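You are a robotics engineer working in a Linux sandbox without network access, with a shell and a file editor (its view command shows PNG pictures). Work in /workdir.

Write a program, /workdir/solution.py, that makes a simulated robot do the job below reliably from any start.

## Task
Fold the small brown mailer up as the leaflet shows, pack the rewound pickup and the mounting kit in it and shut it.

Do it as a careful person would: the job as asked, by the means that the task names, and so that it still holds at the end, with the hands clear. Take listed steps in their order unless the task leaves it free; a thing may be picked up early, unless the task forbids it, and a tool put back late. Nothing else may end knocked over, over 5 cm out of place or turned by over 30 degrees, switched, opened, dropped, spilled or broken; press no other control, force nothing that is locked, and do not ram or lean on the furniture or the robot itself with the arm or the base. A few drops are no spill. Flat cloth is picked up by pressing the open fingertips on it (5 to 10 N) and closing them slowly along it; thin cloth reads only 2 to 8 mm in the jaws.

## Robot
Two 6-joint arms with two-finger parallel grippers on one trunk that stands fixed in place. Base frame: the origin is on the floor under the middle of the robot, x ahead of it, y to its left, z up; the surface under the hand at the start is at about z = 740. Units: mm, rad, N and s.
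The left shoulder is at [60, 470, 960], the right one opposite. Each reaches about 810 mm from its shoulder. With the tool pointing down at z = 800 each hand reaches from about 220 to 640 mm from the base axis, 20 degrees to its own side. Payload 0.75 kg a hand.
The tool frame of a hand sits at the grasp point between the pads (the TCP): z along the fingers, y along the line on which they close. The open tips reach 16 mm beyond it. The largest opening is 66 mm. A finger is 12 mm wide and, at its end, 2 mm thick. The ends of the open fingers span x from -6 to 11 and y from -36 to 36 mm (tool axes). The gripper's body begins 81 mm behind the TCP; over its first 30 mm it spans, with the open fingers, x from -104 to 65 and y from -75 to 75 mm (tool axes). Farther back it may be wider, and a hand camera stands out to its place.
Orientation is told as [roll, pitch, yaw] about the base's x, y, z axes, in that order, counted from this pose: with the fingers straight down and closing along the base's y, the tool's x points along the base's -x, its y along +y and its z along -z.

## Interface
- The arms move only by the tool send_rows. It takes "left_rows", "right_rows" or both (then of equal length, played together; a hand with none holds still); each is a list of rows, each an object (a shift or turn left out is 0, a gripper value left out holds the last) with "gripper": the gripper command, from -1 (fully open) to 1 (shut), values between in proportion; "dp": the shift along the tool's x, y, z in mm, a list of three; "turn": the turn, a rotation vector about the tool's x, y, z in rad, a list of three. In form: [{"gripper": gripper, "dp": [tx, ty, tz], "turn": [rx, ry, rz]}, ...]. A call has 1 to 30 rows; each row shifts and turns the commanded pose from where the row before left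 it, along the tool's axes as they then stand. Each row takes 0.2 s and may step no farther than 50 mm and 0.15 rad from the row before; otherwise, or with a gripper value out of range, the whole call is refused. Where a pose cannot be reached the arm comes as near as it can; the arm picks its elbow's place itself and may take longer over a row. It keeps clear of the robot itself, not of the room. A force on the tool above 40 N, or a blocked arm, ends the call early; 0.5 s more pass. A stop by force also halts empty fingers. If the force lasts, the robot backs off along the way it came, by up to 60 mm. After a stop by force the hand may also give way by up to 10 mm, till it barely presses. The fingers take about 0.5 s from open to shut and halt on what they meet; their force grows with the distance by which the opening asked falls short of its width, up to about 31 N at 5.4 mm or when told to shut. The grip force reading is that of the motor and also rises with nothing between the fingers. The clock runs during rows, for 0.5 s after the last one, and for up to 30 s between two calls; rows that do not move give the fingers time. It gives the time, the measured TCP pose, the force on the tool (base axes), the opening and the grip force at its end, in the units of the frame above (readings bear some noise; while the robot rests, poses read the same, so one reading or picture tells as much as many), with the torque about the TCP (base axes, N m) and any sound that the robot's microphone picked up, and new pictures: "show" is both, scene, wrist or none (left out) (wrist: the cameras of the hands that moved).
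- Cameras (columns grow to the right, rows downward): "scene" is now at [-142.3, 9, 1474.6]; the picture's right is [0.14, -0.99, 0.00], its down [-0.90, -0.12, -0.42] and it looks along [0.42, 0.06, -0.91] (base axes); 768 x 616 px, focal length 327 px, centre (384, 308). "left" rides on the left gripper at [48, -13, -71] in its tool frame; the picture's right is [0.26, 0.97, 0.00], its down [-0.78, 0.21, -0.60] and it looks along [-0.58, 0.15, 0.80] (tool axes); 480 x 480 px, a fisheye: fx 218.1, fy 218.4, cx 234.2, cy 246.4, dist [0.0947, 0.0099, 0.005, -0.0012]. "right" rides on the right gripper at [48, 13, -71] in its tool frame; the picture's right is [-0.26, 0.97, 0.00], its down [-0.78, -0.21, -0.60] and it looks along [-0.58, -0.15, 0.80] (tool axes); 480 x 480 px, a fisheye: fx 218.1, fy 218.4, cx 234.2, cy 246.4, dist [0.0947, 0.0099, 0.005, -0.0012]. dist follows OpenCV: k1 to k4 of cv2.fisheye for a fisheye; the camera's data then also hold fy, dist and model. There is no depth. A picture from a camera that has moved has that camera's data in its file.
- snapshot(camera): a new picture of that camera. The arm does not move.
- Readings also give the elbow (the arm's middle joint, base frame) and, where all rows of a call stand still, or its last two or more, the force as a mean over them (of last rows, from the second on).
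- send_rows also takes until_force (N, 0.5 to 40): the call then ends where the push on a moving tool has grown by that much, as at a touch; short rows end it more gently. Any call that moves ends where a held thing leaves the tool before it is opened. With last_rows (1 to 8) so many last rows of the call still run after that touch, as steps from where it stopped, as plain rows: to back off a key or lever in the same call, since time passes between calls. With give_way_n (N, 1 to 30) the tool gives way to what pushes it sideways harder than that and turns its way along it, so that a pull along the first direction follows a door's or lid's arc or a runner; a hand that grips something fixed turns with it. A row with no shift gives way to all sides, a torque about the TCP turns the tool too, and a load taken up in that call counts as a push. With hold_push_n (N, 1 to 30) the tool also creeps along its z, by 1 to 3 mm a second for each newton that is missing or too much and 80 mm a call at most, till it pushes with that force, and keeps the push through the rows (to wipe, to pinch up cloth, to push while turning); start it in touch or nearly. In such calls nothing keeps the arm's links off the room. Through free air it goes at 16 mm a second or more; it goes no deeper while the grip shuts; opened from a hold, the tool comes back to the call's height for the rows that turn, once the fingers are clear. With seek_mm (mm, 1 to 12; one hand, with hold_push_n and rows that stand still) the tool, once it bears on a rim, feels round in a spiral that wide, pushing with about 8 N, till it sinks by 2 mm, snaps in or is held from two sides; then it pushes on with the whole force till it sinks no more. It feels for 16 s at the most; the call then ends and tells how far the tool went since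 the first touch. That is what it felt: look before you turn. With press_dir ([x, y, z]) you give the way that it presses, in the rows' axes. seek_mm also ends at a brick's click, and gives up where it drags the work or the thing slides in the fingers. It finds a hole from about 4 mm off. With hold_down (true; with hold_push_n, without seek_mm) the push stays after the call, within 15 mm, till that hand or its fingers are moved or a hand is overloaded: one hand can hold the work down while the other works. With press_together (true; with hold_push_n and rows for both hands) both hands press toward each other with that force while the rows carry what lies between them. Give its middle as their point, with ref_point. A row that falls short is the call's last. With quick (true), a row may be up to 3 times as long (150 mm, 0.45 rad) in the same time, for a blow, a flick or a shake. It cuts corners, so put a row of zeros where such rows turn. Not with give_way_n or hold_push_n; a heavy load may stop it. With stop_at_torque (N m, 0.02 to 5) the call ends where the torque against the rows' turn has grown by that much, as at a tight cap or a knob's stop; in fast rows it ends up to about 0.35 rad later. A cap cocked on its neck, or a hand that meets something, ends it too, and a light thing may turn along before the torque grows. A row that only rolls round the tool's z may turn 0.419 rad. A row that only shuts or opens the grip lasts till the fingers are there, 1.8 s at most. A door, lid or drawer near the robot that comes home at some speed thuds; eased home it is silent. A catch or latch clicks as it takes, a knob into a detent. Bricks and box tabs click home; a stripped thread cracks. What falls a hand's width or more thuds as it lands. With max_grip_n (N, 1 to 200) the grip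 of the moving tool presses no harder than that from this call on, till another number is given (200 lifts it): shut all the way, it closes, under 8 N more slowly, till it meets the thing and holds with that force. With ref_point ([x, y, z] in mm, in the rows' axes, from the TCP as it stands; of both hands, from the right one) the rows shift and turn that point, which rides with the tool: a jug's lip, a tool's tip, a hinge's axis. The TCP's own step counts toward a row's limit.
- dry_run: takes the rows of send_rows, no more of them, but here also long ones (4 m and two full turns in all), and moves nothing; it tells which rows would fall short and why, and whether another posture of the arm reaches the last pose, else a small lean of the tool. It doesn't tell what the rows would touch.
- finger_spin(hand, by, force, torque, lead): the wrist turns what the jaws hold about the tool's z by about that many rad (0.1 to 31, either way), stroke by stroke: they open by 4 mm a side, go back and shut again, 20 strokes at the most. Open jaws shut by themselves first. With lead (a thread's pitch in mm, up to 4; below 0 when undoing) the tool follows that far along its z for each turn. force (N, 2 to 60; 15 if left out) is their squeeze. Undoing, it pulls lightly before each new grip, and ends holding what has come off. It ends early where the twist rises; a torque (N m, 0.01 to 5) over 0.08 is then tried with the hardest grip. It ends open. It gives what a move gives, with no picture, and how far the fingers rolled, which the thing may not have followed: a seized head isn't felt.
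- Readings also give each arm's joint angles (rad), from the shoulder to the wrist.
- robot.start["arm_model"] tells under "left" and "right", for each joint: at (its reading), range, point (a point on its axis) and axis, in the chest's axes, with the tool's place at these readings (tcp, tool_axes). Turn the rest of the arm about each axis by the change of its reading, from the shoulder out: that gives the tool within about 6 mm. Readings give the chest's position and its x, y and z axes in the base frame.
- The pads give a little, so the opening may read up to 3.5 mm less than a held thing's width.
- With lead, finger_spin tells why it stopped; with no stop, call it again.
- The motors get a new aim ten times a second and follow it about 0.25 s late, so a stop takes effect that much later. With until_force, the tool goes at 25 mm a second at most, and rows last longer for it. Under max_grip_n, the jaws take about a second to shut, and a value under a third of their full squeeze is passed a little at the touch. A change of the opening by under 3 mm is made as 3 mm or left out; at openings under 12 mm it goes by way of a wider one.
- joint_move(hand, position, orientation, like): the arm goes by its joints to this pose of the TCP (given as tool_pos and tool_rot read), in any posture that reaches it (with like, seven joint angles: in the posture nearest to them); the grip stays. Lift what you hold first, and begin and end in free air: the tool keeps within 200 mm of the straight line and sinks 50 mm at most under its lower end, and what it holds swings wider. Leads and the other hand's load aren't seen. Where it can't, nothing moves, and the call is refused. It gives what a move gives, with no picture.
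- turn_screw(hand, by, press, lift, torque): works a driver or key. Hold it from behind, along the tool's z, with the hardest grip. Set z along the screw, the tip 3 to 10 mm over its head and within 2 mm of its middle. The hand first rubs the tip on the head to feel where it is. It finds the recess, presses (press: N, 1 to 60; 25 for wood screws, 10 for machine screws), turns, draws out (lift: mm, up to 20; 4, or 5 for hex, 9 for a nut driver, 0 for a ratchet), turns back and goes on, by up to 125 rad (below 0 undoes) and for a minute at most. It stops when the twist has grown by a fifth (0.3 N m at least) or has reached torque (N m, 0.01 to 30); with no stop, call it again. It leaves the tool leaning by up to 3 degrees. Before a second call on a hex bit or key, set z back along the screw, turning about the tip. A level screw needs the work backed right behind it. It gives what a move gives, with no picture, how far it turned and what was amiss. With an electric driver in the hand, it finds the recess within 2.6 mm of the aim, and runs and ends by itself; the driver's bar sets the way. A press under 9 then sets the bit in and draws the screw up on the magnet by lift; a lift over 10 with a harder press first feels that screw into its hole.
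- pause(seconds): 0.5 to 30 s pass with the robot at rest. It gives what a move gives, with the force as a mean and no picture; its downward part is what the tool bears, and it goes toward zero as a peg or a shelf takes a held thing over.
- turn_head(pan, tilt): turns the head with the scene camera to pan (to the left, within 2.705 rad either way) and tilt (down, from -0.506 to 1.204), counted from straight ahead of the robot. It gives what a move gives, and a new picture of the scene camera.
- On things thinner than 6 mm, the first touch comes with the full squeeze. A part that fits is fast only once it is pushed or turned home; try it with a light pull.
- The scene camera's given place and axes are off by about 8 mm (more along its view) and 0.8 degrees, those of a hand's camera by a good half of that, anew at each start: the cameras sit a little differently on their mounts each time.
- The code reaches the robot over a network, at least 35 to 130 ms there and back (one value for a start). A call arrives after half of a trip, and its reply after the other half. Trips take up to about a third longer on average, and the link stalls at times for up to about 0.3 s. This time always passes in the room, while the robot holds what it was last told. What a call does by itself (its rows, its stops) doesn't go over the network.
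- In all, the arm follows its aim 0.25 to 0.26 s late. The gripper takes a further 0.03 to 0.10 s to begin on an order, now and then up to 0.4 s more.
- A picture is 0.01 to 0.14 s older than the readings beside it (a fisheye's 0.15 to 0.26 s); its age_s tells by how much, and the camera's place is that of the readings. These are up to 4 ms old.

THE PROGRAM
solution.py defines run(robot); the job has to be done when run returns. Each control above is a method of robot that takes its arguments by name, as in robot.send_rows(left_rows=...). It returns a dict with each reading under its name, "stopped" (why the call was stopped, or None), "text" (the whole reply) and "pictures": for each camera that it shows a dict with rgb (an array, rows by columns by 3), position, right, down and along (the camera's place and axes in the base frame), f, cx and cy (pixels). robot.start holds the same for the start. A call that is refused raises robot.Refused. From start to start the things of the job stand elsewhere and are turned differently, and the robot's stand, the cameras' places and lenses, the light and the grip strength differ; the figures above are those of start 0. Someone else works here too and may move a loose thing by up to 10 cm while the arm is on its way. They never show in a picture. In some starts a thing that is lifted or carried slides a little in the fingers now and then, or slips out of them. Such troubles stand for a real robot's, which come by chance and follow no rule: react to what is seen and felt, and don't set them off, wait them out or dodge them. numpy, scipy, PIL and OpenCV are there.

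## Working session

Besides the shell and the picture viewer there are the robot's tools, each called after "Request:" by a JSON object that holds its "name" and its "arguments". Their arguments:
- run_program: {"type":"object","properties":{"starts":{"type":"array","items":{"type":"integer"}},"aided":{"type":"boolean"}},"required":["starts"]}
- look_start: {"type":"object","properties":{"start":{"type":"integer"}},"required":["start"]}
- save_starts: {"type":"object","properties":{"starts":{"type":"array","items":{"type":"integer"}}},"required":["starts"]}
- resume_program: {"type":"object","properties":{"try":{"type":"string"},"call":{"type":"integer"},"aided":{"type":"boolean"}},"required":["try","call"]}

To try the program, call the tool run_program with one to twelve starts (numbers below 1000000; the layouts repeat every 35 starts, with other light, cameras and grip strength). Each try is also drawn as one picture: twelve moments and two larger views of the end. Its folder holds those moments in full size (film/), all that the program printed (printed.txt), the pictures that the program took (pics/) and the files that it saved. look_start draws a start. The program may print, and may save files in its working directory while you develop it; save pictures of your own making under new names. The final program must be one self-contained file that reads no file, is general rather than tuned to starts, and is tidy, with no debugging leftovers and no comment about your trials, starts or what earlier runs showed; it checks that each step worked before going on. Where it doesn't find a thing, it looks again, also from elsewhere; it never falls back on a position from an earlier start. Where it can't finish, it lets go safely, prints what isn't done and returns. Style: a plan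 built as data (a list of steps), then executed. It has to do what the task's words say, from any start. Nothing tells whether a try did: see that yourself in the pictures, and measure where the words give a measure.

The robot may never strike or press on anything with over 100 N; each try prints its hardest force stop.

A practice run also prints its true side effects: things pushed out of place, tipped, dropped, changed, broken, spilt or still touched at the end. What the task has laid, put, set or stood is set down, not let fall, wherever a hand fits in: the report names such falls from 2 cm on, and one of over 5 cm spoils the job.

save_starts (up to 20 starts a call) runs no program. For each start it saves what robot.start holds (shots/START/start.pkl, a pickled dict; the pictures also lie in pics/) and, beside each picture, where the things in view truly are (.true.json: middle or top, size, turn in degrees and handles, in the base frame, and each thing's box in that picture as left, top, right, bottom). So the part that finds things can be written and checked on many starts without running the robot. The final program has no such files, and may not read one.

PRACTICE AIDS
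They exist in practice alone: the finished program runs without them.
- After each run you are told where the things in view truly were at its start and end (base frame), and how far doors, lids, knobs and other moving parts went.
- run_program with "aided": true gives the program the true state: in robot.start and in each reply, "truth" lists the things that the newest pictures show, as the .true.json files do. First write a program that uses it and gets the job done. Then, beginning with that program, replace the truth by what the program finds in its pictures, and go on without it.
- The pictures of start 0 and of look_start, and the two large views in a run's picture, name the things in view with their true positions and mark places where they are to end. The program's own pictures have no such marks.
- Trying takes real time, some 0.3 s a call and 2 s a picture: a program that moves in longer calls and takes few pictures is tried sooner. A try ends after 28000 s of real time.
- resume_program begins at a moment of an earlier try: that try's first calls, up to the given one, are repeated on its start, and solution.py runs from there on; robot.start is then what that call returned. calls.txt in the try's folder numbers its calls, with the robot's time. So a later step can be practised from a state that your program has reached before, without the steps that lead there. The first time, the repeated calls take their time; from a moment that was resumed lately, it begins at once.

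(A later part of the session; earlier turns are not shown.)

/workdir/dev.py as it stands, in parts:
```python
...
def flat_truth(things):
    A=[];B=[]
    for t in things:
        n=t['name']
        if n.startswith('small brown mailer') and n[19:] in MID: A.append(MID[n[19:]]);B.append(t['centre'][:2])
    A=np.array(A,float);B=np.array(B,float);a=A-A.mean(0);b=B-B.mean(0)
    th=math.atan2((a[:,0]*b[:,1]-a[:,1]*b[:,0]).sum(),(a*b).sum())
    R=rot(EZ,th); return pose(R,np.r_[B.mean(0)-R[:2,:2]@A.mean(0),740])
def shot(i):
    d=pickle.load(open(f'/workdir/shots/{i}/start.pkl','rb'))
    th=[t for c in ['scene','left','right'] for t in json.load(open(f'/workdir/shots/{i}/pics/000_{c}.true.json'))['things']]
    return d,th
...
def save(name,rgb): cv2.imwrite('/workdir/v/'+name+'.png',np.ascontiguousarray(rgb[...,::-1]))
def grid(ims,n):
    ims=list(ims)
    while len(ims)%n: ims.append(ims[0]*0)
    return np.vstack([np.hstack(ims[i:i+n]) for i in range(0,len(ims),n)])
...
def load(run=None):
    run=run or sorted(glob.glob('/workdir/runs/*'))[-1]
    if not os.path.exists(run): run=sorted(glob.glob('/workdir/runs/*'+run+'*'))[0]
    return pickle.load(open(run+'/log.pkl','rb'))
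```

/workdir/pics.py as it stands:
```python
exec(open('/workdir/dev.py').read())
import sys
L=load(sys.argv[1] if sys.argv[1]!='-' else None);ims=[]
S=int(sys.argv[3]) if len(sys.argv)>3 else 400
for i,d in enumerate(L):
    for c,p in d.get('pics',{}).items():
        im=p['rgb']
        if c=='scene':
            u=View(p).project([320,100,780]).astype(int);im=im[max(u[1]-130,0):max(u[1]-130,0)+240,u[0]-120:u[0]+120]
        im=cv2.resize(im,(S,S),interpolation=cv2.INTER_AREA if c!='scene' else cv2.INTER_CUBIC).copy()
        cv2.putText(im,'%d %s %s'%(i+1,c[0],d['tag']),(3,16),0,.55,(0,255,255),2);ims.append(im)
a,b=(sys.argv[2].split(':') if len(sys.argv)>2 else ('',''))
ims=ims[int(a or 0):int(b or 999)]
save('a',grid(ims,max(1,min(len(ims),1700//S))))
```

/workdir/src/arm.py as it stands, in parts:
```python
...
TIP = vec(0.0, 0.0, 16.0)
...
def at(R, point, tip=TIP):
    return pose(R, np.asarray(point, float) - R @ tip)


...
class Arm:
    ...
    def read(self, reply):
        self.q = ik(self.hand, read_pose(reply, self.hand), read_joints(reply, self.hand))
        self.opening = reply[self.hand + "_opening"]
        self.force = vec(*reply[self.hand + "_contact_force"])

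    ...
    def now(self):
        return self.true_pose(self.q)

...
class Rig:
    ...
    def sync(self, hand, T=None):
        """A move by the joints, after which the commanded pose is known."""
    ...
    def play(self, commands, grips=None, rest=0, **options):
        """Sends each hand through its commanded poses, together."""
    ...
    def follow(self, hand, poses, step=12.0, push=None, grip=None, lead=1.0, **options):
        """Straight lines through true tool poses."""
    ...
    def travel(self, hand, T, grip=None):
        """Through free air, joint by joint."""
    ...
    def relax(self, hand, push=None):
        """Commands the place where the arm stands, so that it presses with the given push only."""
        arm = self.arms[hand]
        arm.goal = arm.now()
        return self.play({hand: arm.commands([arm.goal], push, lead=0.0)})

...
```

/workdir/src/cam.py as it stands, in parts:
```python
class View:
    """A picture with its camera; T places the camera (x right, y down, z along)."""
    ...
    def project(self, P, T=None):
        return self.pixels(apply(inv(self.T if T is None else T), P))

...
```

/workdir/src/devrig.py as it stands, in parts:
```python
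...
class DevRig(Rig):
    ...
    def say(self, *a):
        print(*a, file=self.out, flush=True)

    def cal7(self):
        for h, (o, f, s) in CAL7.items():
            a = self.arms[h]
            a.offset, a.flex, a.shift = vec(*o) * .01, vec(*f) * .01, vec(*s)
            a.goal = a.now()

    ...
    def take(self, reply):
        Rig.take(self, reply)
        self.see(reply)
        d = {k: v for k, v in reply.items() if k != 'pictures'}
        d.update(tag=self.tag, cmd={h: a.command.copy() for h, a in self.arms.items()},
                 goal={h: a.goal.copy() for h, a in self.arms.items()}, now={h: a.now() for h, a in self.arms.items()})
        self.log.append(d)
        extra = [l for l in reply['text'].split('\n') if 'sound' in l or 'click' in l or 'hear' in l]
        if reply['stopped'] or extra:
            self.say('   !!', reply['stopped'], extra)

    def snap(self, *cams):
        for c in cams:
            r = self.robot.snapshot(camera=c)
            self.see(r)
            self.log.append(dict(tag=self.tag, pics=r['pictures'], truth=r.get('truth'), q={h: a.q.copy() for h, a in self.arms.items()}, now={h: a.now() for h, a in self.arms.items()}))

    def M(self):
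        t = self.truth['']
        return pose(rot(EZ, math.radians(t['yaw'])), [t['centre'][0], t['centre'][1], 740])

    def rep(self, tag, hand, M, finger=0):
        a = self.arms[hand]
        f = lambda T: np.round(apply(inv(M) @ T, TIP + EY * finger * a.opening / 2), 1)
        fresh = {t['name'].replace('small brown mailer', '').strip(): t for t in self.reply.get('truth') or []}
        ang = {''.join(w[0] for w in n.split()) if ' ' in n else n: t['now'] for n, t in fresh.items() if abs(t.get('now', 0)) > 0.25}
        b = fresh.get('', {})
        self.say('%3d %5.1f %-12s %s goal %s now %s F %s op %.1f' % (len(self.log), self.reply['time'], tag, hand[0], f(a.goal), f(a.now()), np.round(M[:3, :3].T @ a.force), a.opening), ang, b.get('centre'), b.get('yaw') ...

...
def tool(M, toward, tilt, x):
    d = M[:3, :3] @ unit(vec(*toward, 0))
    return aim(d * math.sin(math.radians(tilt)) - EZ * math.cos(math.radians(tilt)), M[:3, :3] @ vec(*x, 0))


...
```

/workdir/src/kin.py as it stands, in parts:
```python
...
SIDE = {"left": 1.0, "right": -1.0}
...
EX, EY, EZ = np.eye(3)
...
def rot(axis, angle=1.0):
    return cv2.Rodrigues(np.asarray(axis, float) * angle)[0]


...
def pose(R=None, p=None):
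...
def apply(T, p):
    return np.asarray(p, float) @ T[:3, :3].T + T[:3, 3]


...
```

```bash
cd /workdir && cat runs/012_start7/out.txt | sed 's/goal \[[^]]*\]//' | cut -c1-170
```

```text
  5   7.3 hold         r  now [58.6 41.2  7. ] F [-15.   8.  12.] op 0.0 {} [304.0, 70.0, 741.0] -88.0 0
--- -126 78 4 3 4
 10  17.9 closed       l  now [-124.1   78.9   -0.8] F [-2.  0.  4.] op 43.6 {} [304.0, 69.0, 741.0] -88.0 0
 11  18.9 lift         l  now [-123.3   79.     1.5] F [-3.  1. -9.] op 43.6 {'lbe': 3.4} [304.0, 69.0, 742.0] -88.0 0
 12  20.6 lift         l  now [-122.3   79.8    8.6] F [-6.  1. -7.] op 40.3 {'lbe': 12.1} [304.0, 69.0, 741.0] -89.0 0
 13  22.8 lift         l  now [-110.9   81.2   30.5] F [-7. -2. -5.] op 40.3 {'lbe': 42.0} [305.0, 69.0, 741.0] -89.0 0
 14  25.4 open         l  now [-127.4   83.2   29.9] F [3. 4. 0.] op 65.9 {'lbe': 17.6} [306.0, 69.0, 741.0] -90.0 0
 15  27.9 under        l  now [-121.1   78.4    4.7] F [-6. -8.  5.] op 65.9 {'lbe': 17.6} [305.0, 69.0, 741.0] -90.0 0
 16  29.7 arc 45       l  now [-106.6   79.1   26.2] F [ -1.  -1. -10.] op 65.9 {'lbe': 43.0} [305.0, 69.0, 742.0] -90.0 0
 17  31.3 back         l  now [-115.4   78.6    8.3] F [2. 2. 5.] op 65.9 {'lbe': 20.3} [305.0, 68.0, 741.0] -90.0 0
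 18  39.8 wait         l  now [-116.5   77.3    6.1] F [-0. -1.  3.] op 65.9 {'lbe': 20.3} [305.0, 68.0, 741.0] -90.0 0
 19  41.6 arc 70       l  now [-94.9  79.2  34. ] F [-3. -2. -6.] op 65.9 {'lbe': 59.8} [305.0, 68.0, 741.0] -90.0 0
 20  43.2 back         l  now [-115.7   77.9    9.4] F [2. 2. 4.] op 65.9 {'lbe': 27.6} [305.0, 68.0, 741.0] -90.0 0
 21  51.9 wait         l  now [-117.4   77.     7.4] F [-0. -1.  4.] op 65.9 {'lbe': 27.6} [305.0, 68.0, 741.0] -90.0 0
 22  54.7 arc 90       l  now [-80.8  79.4  37.9] F [-8. -8.  3.] op 65.9 {'lbe': 81.2} [305.0, 68.0, 741.0] -90.0 0
 23  57.1 back         l  now [-116.2   77.6    9.4] F [2. 2. 5.] op 65.9 {'lbe': 39.1} [305.0, 68.0, 741.0] -90.0 0
 24  65.7 wait         l  now [-117.4   76.7    7.5] F [ 0. -1.  5.] op 65.9 {'lbe': 39.1} [305.0, 68.0, 741.0] -90.0 0
 25  68.4 arc 110      l  now [-68.5  79.5  35.9] F [-9. -8.  4.] op 65.9 {'lbe': 100.2} [305.0, 68.0, 741.0] -90.0 0
 26  71.0 back         l  now [-112.6   76.2   19.6] F [1. 2. 5.] op 65.9 {'lbe': 50.0} [305.0, 68.0, 741.0] -90.0 0
 27  79.6 wait         l  now [-114.    75.7   17.9] F [ 1. -1.  4.] op 65.9 {'lbe': 50.0} [305.0, 68.0, 741.0] -90.0 0
 28  82.3 arc 130      l  now [-58.1  79.6  30.3] F [-9. -7.  5.] op 65.9 {'lbe': 118.9} [305.0, 68.0, 741.0] -90.0 0
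 29  84.7 back         l  now [-104.3   77.6   29. ] F [ 5.  7. -2.] op 65.9 {'lbe': 59.7} [305.0, 68.0, 741.0] -90.0 0
 30  93.3 wait         l  now [-105.3   77.8   29.1] F [ 3.  3. -2.] op 65.9 {'lbe': 59.7} [305.0, 67.0, 741.0] -90.0 0
 33  94.4 away         l  now [-140.8   76.8   49.1] F [ 7. 10. -7.] op 65.9 {'lbe': 59.7} [305.0, 67.0, 741.0] -90.0 0
--- -205.7 0 4 3 4
 38 105.5 closed       l  now [-204.4   -2.7   -0.3] F [-3.  2.  6.] op 42.5 {'lbe': 59.7} [305.0, 67.0, 741.0] -90.0 0
 39 106.4 lift         l  now [-204.2   -3.1    2.3] F [ -5.  -0. -10.] op 42.5 {'low': 1.3, 'lbe': 59.7} [305.0, 67.0, 741.0] -90.0 0
 40 107.6 lift         l  now [-203.9   -3.3    7.9] F [ -6.  -0. -10.] op 42.5 {'liw': 1.5, 'lwt': 1.8, 'low': 2.4, 'lbe': 59.7} [305.0, 67.0, 741.0] -90.0 0
 41 110.5 lift         l  now [-194.7   -2.7   43.1] F [-6. -2. -8.] op 42.1 {'liw': 11.2, 'lwt': 11.9, 'low': 10.0, 'lbe': 59.7} [306.0, 67.0, 742.0] -90.0 0
 42 112.6 open         l  now [-207.6   -2.6   43.3] F [-1.  2.  0.] op 65.9 {'low': 0.6, 'lbe': 59.7} [306.0, 67.0, 741.0] -90.0 0
 43 115.3 under        l  now [-203.2    0.9    3.5] F [-12.  -9.  10.] op 65.9 {'lbe': 59.7} [306.0, 67.0, 741.0] -90.0 0
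   !! stopped in row 4 (left hand): the force on the tool passed its limit at 51 N (the readings are from after the stop); the commanded pose is now the measured one []
 44 116.5 arc 45       l  now [-198.3    4.2    3. ] F [-15.  -2.  15.] op 65.9 {'lbe': 59.6} [309.0, 62.0, 742.0] -90.0 0
 45 119.7 back         l  now [-135.6   -0.7   16.3] F [2. 2. 4.] op 65.9 {'lbe': 59.6} [310.0, 63.0, 741.0] -90.0 0
 46 128.3 wait         l  now [-136.9   -1.5   14.6] F [-1. -1.  4.] op 65.9 {'lbe': 59.6} [310.0, 63.0, 741.0] -90.0 0
 47 131.2 arc 70       l  now [-101.4    1.    55.5] F [-5. -4. -2.] op 65.9 {'lbe': 59.6} [310.0, 63.0, 741.0] -90.0 0
 48 133.6 back         l  now [-134.7   -0.7   16.4] F [2. 1. 5.] op 65.9 {'lbe': 59.6} [310.0, 63.0, 741.0] -90.0 0
 49 142.2 wait         l  now [-136.9   -1.2   15. ] F [-1. -3.  4.] op 65.9 {'lbe': 59.6} [310.0, 63.0, 741.0] -90.0 0
 50 144.9 arc 100      l  now [-77.8   0.6  55.9] F [-8. -6.  3.] op 65.9 {'lbe': 59.6} [310.0, 63.0, 741.0] -90.0 0
 51 147.3 back         l  now [-134.4   -0.8   23.3] F [1. 2. 6.] op 65.9 {'lbe': 59.6} [310.0, 63.0, 741.0] -90.0 0
 52 155.9 wait         l  now [-136.1   -1.1   22. ] F [ 0. -0.  5.] op 65.9 {'lbe': 59.6} [310.0, 63.0, 741.0] -90.0 0
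 55 157.4 away         l  now [-222.9   -1.2   53.2] F [ 5.  8. -8.] op 65.9 {} [310.0, 63.0, 741.0] -90.0 0
```

```bash
cd /workdir
python3 - <<'EOF'
exec(open('dev.py').read())
ims=[]
for i in range(35):
    d,th=shot(i);M=flat_truth(th)
    v=View(d['pictures']['scene'])
    X,Y=np.meshgrid(np.arange(620,-520,-4.),np.arange(900,100,-4.))
    uv=v.project(np.stack([Y,X,X*0+740],-1)).astype(np.float32)
    im=cv2.remap(v.rgb,uv[...,0],uv[...,1],cv2.INTER_AREA)
    cv2.putText(im,str(i),(3,14),0,.5,(0,255,255),2)
    for h in SIDE: cv2.circle(im,(int((620-470*SIDE[h])/4),int((900-60)/4)),150,(0,255,0),1)
    ims.append(im)
    g={t['name']:t for t in th}
    p=g.get('rewound pickup');k=g.get('mounting kit')
    print(i,M[:2,3].round(),round(math.degrees(math.atan2(M[1,0],M[0,0]))),(np.add(p['centre'],k['centre'])/2)[:2].round() if p and k else None,p and p['yaw'],end=' | ')
save('a',grid(ims,6))
print(set(t['name'] for i in range(35) for t in shot(i)[1] if 'mailer' not in t['name']))
EOF
```

```text
0 [365. 230.] -84 [ 408. -148.] 76.0 | 1 [354. 240.] -105 [394. -54.] 164.0 | 2 [355.  94.] -126 [ 394. -271.] -134.0 | 3 [396. 228.] -124 [ 456. -140.] 84.0 | 4 [332. 243.] -61 [392. -86.] 75.0 | 5 [289. 170.] -96 [ 336. -220.] -25.0 | 6 [340. 142.] -65 [ 345. -194.] -139.0 | 7 [302.  68.] -88 [ 378. -200.] 130.0 | 8 [281. 155.] -93 [ 348. -177.] 121.0 | 9 [360. 234.] -62 [ 362. -154.] -108.0 | 10 [280.  57.] -51 [ 358. -270.] -127.0 | 11 [327. 196.] -122 [316. -90.] 160.0 | 12 [280. 304.] -90 [364. -18.] -174.0 | 13 [371. 176.] -57 [ 384. -152.] 10.0 | 14 [342. 125.] -77 [ 346. -192.] 44.0 | 15 [327. 102.] -64 [ 342. -221.] -148.0 | 16 [325. 238.] -110 [ 333. -142.] -151.0 | 17 [395. 322.] -99 [428. -83.] -11.0 | 18 [394. 104.] -119 [ 470. -164.] -83.0 | 19 [438. 120.] -60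 [ 406. -174.] 120.0 | 20 [260. 135.] -98 [ 348. -106.] -54.0 | 21 [376. 239.] -105 [460. -83.] -110.0 | 22 [374. 113.] -72 [ 342. -200.] 143.0 | 23 [334. 183.] -71 [ 338. -165.] 93.0 | 24 [330. 216.] -84 [ 418. -198.] 123.0 | 25 [305. 223.] -82 [442. -97.] 73.0 | 26 [479. 239.] -77 [ 428. -116.] 139.0 | 27 [404. 157.] -89 [ 450. -206.] -144.0 | 28 [328. 201.] -55 [ 429. -166.] -33.0 | 29 [369. 263.] -96 [ 403. -154.] -27.0 | 30 [359. 163.] -99 [ 382. -206.] 97.0 | 31 [347. 172.] -82 [ 404. -164.] 103.0 | 32 [403. 312.] -108 [346. -64.] -3.0 | 33 [274. 107.] -83 [ 360. -288.] 98.0 | 34 [287. 180.] -66 [ 349. -144.] 3.0 | {'rewound pickup', 'mounting kit', 'order board'}
```

View /workdir/v/a.png

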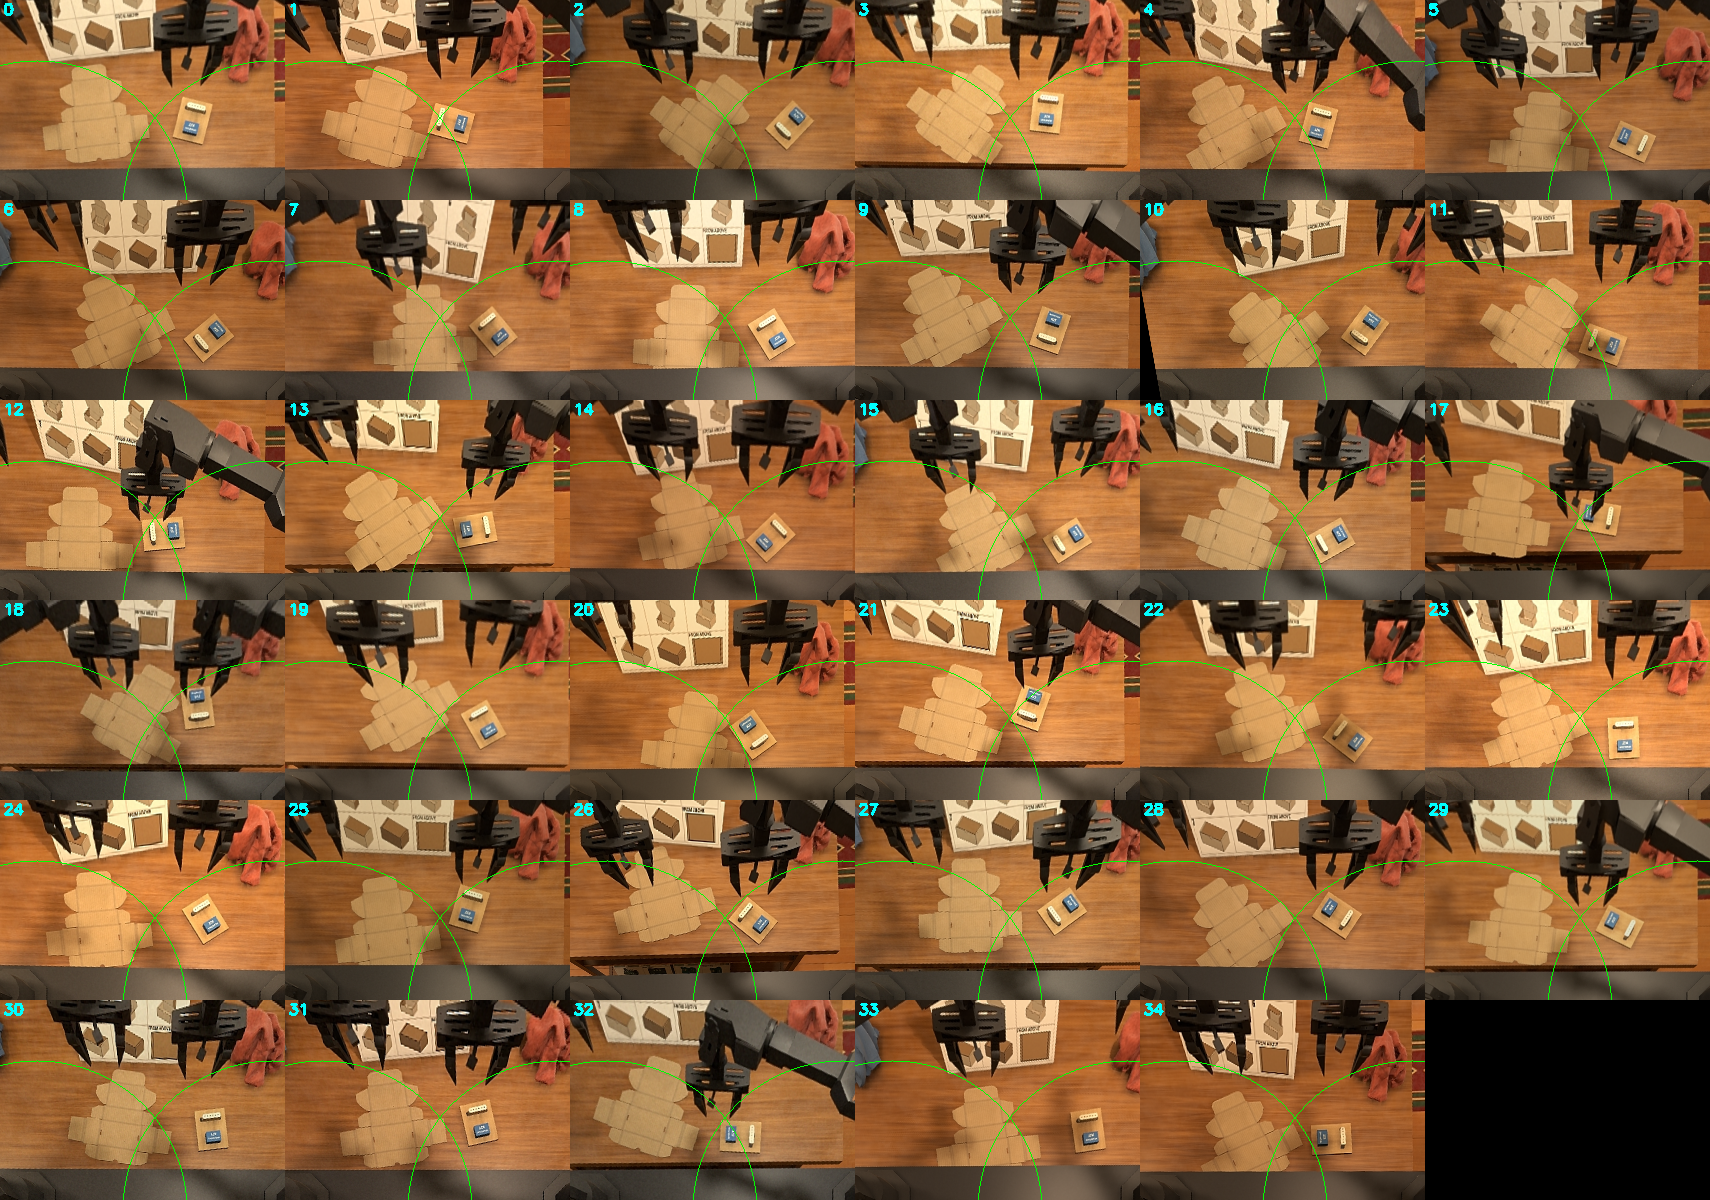

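```bash
cd /workdir && python3 - <<'EOF'
s=open('src/devrig.py').read()
s=s.replace("self.say('%3d %5.1f %-12s %s goal %s now %s F %s op %.1f' % (len(self.log), self.reply['time'], tag, hand[0], f(a.goal), f(a.now()), np.round(M[:3, :3].T @ a.force), a.opening), ang, b.get('centre'), b.get('yaw'), b.get('tilt'))",
"I = lambda v: ' '.join('%.0f' % x for x in v)\n        self.say('%3d %-9s %s at %s err %s F %s op %.0f |' % (len(self.log), tag, hand[0], I(f(a.now())), I(f(a.now()) - f(a.goal)), I(M[:3, :3].T @ a.force), a.opening), ' '.join('%s=%.0f' % kv for kv in sorted(ang.items())), '|', I(b.get('centre', [])), b.get('yaw'), b.get('tilt') or '')")
s=s.replace("> 0.25}","> 1.5}")
open('src/devrig.py','w').write(s)
EOF
cat > src/e5.py <<'EOF'


def body(G):
    G.cal7()
    M = pose(rot(EZ, math.radians(-87.9)), [302, 68, 740])
    P = lambda *p: apply(M, p)
    a = G.arms['left']
    rep = lambda t, f=0: G.rep(t, 'left', M, f)
    Rl = tool(M, (1, 0), 0, (0, 1))
    G.sync('left', at(Rl, P(0, 20, 90)))
    G.travel('left', at(Rl, P(0, 20, 15)))
    G.follow('left', [at(Rl, P(0, 20, 0))], step=4); rep('down')
    G.follow('left', [at(Rl, P(-50, 50, 1))], step=8, push=-EZ * 3); rep('drag')
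    G.follow('left', [at(Rl, P(-50, 50, 60))], step=20); rep('up')
    M[:] = G.M()
    Rr = tool(M, (-1, 0.3), 30, (1, 0))
    G.sync('right', at(Rr, P(165, 0, 60)))
    G.follow('right', [at(Rr, P(165, 0, 15))], grip=1)
    G.follow('right', [at(Rr, P(165, 0, 2))], step=6)
    G.relax('right', -EZ * 22); G.rep('hold', 'right', M)

    def scoop(edge, hinge, y, high, x=(0, 1)):
        Rl = tool(M, (1, 0), 4, x)
        f = -np.sign(Rl[:, 1] @ M[:3, 0])
        tip = TIP + EY * f * 33
        G.play({}, {'left': -1}, rest=1, max_grip_n=200)
        G.travel('left', at(Rl, P(edge - 4, y, 15), tip))
        G.follow('left', [at(Rl, P(edge - 4, y, -2), tip)], step=4)
        G.relax('left', -EZ * 4)
        G.play({}, {'left': 1}, rest=2, max_grip_n=3); rep('closed', f)
        A = a.goal
        L = hinge - edge
        for h in (2, 5, 10, high):
            G.follow('left', [pose(None, EZ * h + M[:3, 0] * (L - math.sqrt(L * L - h * h))) @ A], step=3); rep('lift', f)
        G.play({}, {'left': -1}, rest=1, max_grip_n=200); rep('open', f)

    scoop(-120.3, -72, 170, 36)
    R = tool(M, (1, 0), 40, (1, 0))
    G.follow('left', [pose(None, EZ * 30) @ a.goal])
    G.travel('left', at(R, P(-140, 165, 40)), grip=1)
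    G.follow('left', [at(R, P(-135, 165, 8))]); rep('beside')
    G.snap('left')
    G.follow('left', [at(R, P(-105, 165, 9)), at(R, P(-75, 160, 18))], step=8); rep('under')
    G.snap('left')
    G.follow('left', [at(R, P(-50, 150, 25))], step=8); rep('under')
    arc = lambda t, r, x=-50: at(R, P(x, 51.5 + r * math.cos(math.radians(t)), 4 + r * math.sin(math.radians(t))))
    G.follow('left', [arc(30, 80), arc(45, 55), arc(60, 48)], step=10); rep('60')
    G.snap('scene')
    G.follow('left', [arc(75, 45), arc(90, 45)], step=10); rep('90')
    G.snap('scene')
    last = 90
    for over in (120, 150, 172):
        G.follow('left', [arc(t, 45) for t in np.linspace(last, over, 6)], step=10); rep('arc %d' % over)
        G.snap('scene')
        last = 25
        G.follow('left', [arc(t, 45) for t in np.linspace(over, last, 8)], step=10, rest=4); rep('back')
    G.snap('scene')
    R2 = tool(M, (1, 0), 30, (1, 0))
    G.follow('left', [at(R, P(-110, 85, 23)), at(R2, P(-108, 70, 23))], step=12); rep('behind ear')
    ear = lambda t, r=28: at(R2, P(-80 - r * math.cos(math.radians(t)), 51.5 - r * math.sin(math.radians(t)), 20))
    last = -20
    for over in (90, 135, 165):
        G.follow('left', [ear(t) for t in np.linspace(last, over, 6)], step=10); rep('ear %d' % over)
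        last = over - 100
        G.follow('left', [ear(t) for t in np.linspace(over, last, 6)], step=10); rep('back')
    G.snap('scene', 'left')
EOF
./mk kin.py cam.py model.py arm.py devrig.py e5.py
```

```text
(no output)
```

Request:
{"name": "run_program", "arguments": {"starts": [7], "aided": true}}

```text
start 7: the program ran to its end; ended at 93 s after 50 calls; force stops 0; side effects: pickup mailer right inner is still touched; picture: runs/013_start7/film.png
truly, at the start (base frame, mm): small brown mailer middle [302.0, 68.0, 741.0], turned -88.0 degrees; rewound pickup middle [410.0, -174.0, 756.0], turned 130.0 degrees; small brown mailer inside top [306.0, 68.0, 743.0], turned -88.0 degrees; mounting kit middle [347.0, -226.0, 756.0], turned 130.0 degrees; small brown mailer back wall middle [383.0, 71.0, 741.0], turned to -0.0 degrees (shut 90.0, open 0.0); small brown mailer left back ear middle [378.0, 173.0, 741.0], turned to 0.0 degrees (shut 90.0, open 0.0); small brown mailer left outer wall middle [298.0, 181.0, 741.0], turned to -0.0 degrees (shut 90.0, open 0.0); small brown mailer front wall middle [222.0, 65.0, 741.0], turned to 0.0 degrees (shut 90.0, open 0.0); small brown mailer left wall top middle [297.0, 214.0, 741.0], turned to -0.0 degrees (shut 90.0, open 0.0); small brown mailer left front ear middle [219.0, 168.0, 741.0], turned to -0.0 degrees (shut 90.0, open 0.0); small brown mailer lid middle [463.0, 74.0, 741.0], turned to -0.0 degrees (shut 90.0, open 0.0); small brown mailer right back ear middle [385.0, -31.0, 741.0], turned to 0.0 degrees (shut 90.0, open 0.0); small brown mailer left lid wing middle [459.0, 167.0, 741.0], turned to 0.0 degrees (shut 90.0, open 0.0); small brown mailer left inner wall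 middle [296.0, 246.0, 741.0], turned to -0.0 degrees (shut 90.0, open 0.0); small brown mailer right outer wall middle [306.0, -45.0, 741.0], turned to -0.0 degrees (shut 90.0, open 0.0); small brown mailer right front ear middle [226.0, -37.0, 741.0], turned to -0.0 degrees (shut 90.0, open 0.0)
truly, at the end (base frame, mm): small brown mailer middle [326.0, 102.0, 742.0], turned -93.0 degrees; rewound pickup middle [410.0, -174.0, 756.0], turned 130.0 degrees; small brown mailer inside top [330.0, 102.0, 743.0], turned -93.0 degrees; mounting kit middle [347.0, -226.0, 756.0], turned 130.0 degrees; small brown mailer right inner wall middle [318.0, -75.0, 741.0], turned to 0.3 degrees (shut 90.0, open 0.0); small brown mailer left outer wall middle [331.0, 215.0, 742.0], turned to -0.1 degrees (shut 90.0, open 0.0); small brown mailer right wall top middle [320.0, -44.0, 741.0], turned to 0.0 degrees (shut 90.0, open 0.0); small brown mailer left wall top middle [332.0, 248.0, 742.0], turned to 0.1 degrees (shut 90.0, open 0.0); small brown mailer right outer wall middle [321.0, -11.0, 742.0], turned to -0.4 degrees (shut 90.0, open 0.0); small brown mailer left back ear middle [410.0, 201.0, 742.0], turned to -0.0 degrees (shut 90.0, open 0.0); small brown mailer left inner wall middle [334.0, 280.0, 742.0], turned to 0.1 degrees (shut 90.0, open 0.0); small brown mailer left front ear middle [251.0, 208.0, 742.0], turned to -0.1 degrees (shut 90.0, open 0.0); small brown mailer right front ear middle [242.0, 3.0, 742.0], turned to 1.3 degrees (shut 90.0, open 0.0); small brown mailer right back ear middle [401.0, -4.0, 742.0], turned to 1.4 degrees (shut 90.0, open 0.0); small brown mailer back wall middle [407.0, 99.0, 742.0], turned to -0.1 degrees (shut 90.0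, open 0.0); order board middle [376.0, -202.0, 744.0], turned 130.0 degrees
truly, parts that move: small brown mailer back wall turns from 90 (shut) to 0 (open) degrees: -0 at the start, -0.1 to 0.6 on the way, -0.1 at the end; small brown mailer left back ear turns from 90 (shut) to 0 (open) degrees: 0 at the start, 0 to 0 on the way, -0 at the end; small brown mailer left outer wall turns from 90 (shut) to 0 (open) degrees: -0 at the start, -0.1 to -0 on the way, -0.1 at the end; small brown mailer front wall turns from 90 (shut) to 0 (open) degrees: 0 at the start, -0.1 to 0 on the way, -0.1 at the end; small brown mailer left wall top turns from 90 (shut) to 0 (open) degrees: -0 at the start, -0 to 0.1 on the way, 0.1 at the end; small brown mailer left front ear turns from 90 (shut) to 0 (open) degrees: -0 at the start, -0.1 to -0 on the way, -0.1 at the end; small brown mailer lid turns from 90 (shut) to 0 (open) degrees: -0 at the start, -0 to 0.1 on the way, 0.1 at the end; small brown mailer right back ear turns from 90 (shut) to 0 (open) degrees: 0 at the start, 0 to 1.4 on the way, 1.4 at the end
```

```bash
cd /workdir && cat runs/013_start7/out.txt | cut -c1-170; python3 pics.py 013 0:12 330
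```

```text
  3 down      l at 2 21 2 err 2 1 2 F -1 -2 5 op 66 |  | 302 68 741 -88.0 
  4 drag      l at -47 48 2 err 3 -2 1 F 12 7 -2 op 66 |  | 320 103 741 -91.0 
  5 up        l at -48 53 60 err 2 3 0 F -0 -1 -7 op 66 |  | 320 103 742 -91.0 
  9 hold      r at 165 1 6 err 1 -1 -0 F -14 11 12 op 0 |  | 321 106 742 -90.0 
 14 closed    l at -122 172 -1 err -8 2 -1 F -4 1 4 op 44 |  | 321 104 742 -91.0 
 15 lift      l at -121 173 1 err -8 3 -2 F -1 6 -7 op 40 |  | 322 103 742 -91.0 
 16 lift      l at -120 174 5 err -8 3 -1 F -4 1 -7 op 40 |  | 322 103 744 -91.0 1
 17 lift      l at -119 175 10 err -8 4 -1 F -1 9 -8 op 40 |  | 323 103 746 -91.0 2
 18 lift      l at -112 179 37 err -16 9 0 F -8 3 -7 op 41 | llw=12 riw=2 row=3 rwt=2 | 325 102 755 -92.0 7
 19 open      l at -126 180 37 err -17 10 2 F 1 3 0 op 66 |  | 326 102 742 -93.0 
 23 beside    l at -134 165 7 err 1 0 -1 F -4 -11 6 op 0 |  | 326 102 742 -93.0 
 25 under     l at -75 160 17 err 0 0 -1 F -1 1 -6 op 0 |  | 326 102 742 -93.0 
 27 under     l at -51 150 22 err -1 -0 -2 F 4 14 -9 op 0 |  | 326 102 742 -93.0 
 28 60        l at -50 75 45 err 0 -0 -1 F 4 11 -7 op 0 |  | 326 102 742 -93.0 
 30 90        l at -49 52 48 err 1 0 -1 F 4 11 -7 op 0 |  | 326 102 742 -93.0 
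 32 arc 120   l at -50 29 42 err 0 0 -1 F 3 8 -7 op 0 |  | 326 102 742 -93.0 
 34 back      l at -50 92 21 err 0 -0 -2 F -4 -9 5 op 0 |  | 326 102 742 -93.0 
 35 arc 150   l at -51 11 24 err -1 -1 -2 F -0 3 4 op 0 |  | 326 102 742 -93.0 
 37 back      l at -50 93 22 err 0 0 -0 F -4 -10 5 op 0 |  | 326 102 742 -93.0 
 38 arc 172   l at -50 6 8 err -0 -1 -3 F -1 4 5 op 0 |  | 326 102 742 -93.0 
 40 back      l at -49 90 23 err 1 -2 0 F -3 -9 6 op 0 |  | 326 102 742 -93.0 
 42 behind ear l at -107 69 22 err 1 -1 -2 F 2 10 -9 op 0 |  | 326 102 742 -93.0 
 43 ear 90    l at -80 24 19 err 0 0 -1 F -6 -7 5 op 0 |  | 326 102 742 -93.0 
 44 back      l at -107 57 18 err 1 1 -2 F -3 -9 5 op 0 |  | 326 102 742 -93.0 
 45 ear 135   l at -60 31 19 err 0 -1 -1 F -6 -7 4 op 0 |  | 326 102 742 -93.0 
 46 back      l at -101 35 19 err 2 -1 -1 F -3 -9 4 op 0 |  | 326 102 742 -93.0 
 47 ear 165   l at -52 45 19 err 1 1 -1 F -5 -9 4 op 0 |  | 326 102 742 -93.0 
 48 back      l at -91 25 18 err 1 -1 -2 F 5 7 -9 op 0 |  | 326 102 742 -93.0 
```

View /workdir/v/a.png

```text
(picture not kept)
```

```bash
cd /workdir
grep -e "arc" runs/012_start7/out.txt | head -5 | cut -c1-150; grep -e "arc" runs/008_start7/out.txt | head -4 | cut -c1-150
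python3 - <<'EOF'
exec(open('dev.py').read())
L=load('013')
for i in range(13,20):
    d=L[i]
    if 'truth' in d and 'time' in d: print(i+1,d['left_gripper_force'],d['left_opening'],[(t['name'][19:],t['now']) for t in d['truth'] if abs(t.get('now',0))>.2])
L=load('012')
for i in range(37,42):
    d=L[i]; print(i+1,d['left_gripper_force'],d['left_opening'],apply(d['now']['left'],TIP)-apply(d['goal']['left'],TIP))
print([t for t in L[0]['truth']][:6])
EOF
```

```text
 16  29.7 arc 45       l goal [-105.4   78.    27.5] now [-106.6   79.1   26.2] F [ -1.  -1. -10.] op 65.9 {'lbe': 43.0} [305.0, 69.0, 742.0] -90.0 0
 19  41.6 arc 70       l goal [-92.3  78.   35.9] now [-94.9  79.2  34. ] F [-3. -2. -6.] op 65.9 {'lbe': 59.8} [305.0, 68.0, 741.0] -90.0 0
 22  54.7 arc 90       l goal [-80.  78.  38.] now [-80.8  79.4  37.9] F [-8. -8.  3.] op 65.9 {'lbe': 81.2} [305.0, 68.0, 741.0] -90.0 0
 25  68.4 arc 110      l goal [-67.6  78.   35.9] now [-68.5  79.5  35.9] F [-9. -8.  4.] op 65.9 {'lbe': 100.2} [305.0, 68.0, 741.0] -90.0 0
 28  82.3 arc 130      l goal [-56.8  78.   29.6] now [-58.1  79.6  30.3] F [-9. -7.  5.] op 65.9 {'lbe': 118.9} [305.0, 68.0, 741.0] -90.0 0
 22  24.4 arc 45       l goal [-102.7   75.    24.8] now [-102.8   75.3   24.6] F [-0.  0. -9.] op 65.9 {} [303.0, 68.0, 742.0] -88.0 0
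 25  31.3 arc 75       l goal [-88.3  75.   33.1] now [-88.2  75.4  33.2] F [-10.  -9.   3.] op 65.9 {} [303.0, 68.0, 742.0] -88.0 0
 28  39.2 arc 100      l goal [-74.4  75.   33.7] now [-74.5  76.3  33.9] F [-10. -10.   3.] op 65.9 {} [303.0, 68.0, 742.0] -88.0 0
 31  47.2 arc 125      l goal [-61.5  75.   28.4] now [-61.2  75.4  28.8] F [-10.  -8.   2.] op 65.9 {} [303.0, 68.0, 742.0] -88.0 0
14 1.8 43.6 []
15 2.4 40.3 [('right inner wall', 0.3), ('left lid wing', 0.8)]
16 1.7 40.3 [('right inner wall', 0.5), ('left lid wing', 0.8), ('right wall top', 0.3), ('right outer wall', 0.3)]
17 1.6 40.3 [('right inner wall', 0.7), ('left lid wing', 0.8), ('right wall top', 0.8), ('right outer wall', 0.7), ('back wall', 0.4)]
18 3.6 40.7 [('right inner wall', 1.6), ('left lid wing', 11.5), ('right wall top', 2.0), ('right outer wall', 3.1), ('right front ear', 1.5), ('right back ear', 1.4), ('back wall', 0.6)]
19 0.1 65.5 [('right inner wall', 0.4), ('left lid wing', 0.7), ('right outer wall', -0.5), ('right front ear', 1.4), ('right back ear', 1.4)]
20 0.1 65.5 [('right inner wall', 0.4), ('right outer wall', -0.5), ('left lid wing', 0.7), ('right front ear', 1.4), ('right back ear', 1.4)]
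38 2.9 42.5 [-1.44  4.73 -0.99]
39 3.2 42.5 [-1.74  4.59 -2.4 ]
40 2.7 42.5 [-1.99  4.62 -2.83]
41 2.1 42.1 [-1.3   3.8  -2.56]
42 0.0 65.9 [-1.29  4.84 -1.92]
[{'name': 'small brown mailer', 'centre': [302.0, 68.0, 741.0], 'size': [166.0, 103.0, 3.0], 'yaw': -88.0, 'tilt': 0, 'foot_top_z': [740.0, 743.0]}, {'name': 'rewound pickup', 'centre': [410.0, -174.0, 756.0], 'size': [84.0, 22.0, 17.0], 'yaw': 130.0, 'tilt': 0, 'foot_top_z': [748.0, 765.0]}, {'name': 'small brown mailer inside', 'top': [306.0, 68.0, 743.0], 'size': [122.0, 76.0], 'yaw': -88.0}, {'name': 'mounting kit', 'centre': [347.0, -226.0, 756.0], 'size': [56.0, 40.0, 16.0], 'yaw': 130.0, 'tilt': 0, 'foot_top_z': [748.0, 764.0]}, {'name': 'small brown mailer left back ear', 'centre': [378.0, 173.0, 741.0], 'handles': [[374.0, 190.0, 741.0]], 'moves': 'turns', 'axis': [1.0, 0.04, 0.0], 'pivot': [381.0, 151.0, 741.0], 'now': 0.0, 'shut_open': [90.0, 0.0]}, {'name': 'small brown mailer left wall top', 'centre': [297.0, 214.0, 741.0], 'moves': 'turns', 'axis': [1.0, 0.04, 0.0], 'pivot': [297.0, 210.0, 741.0], 'now': -0.0, 'shut_open': [90.0, 0.0]}]
```

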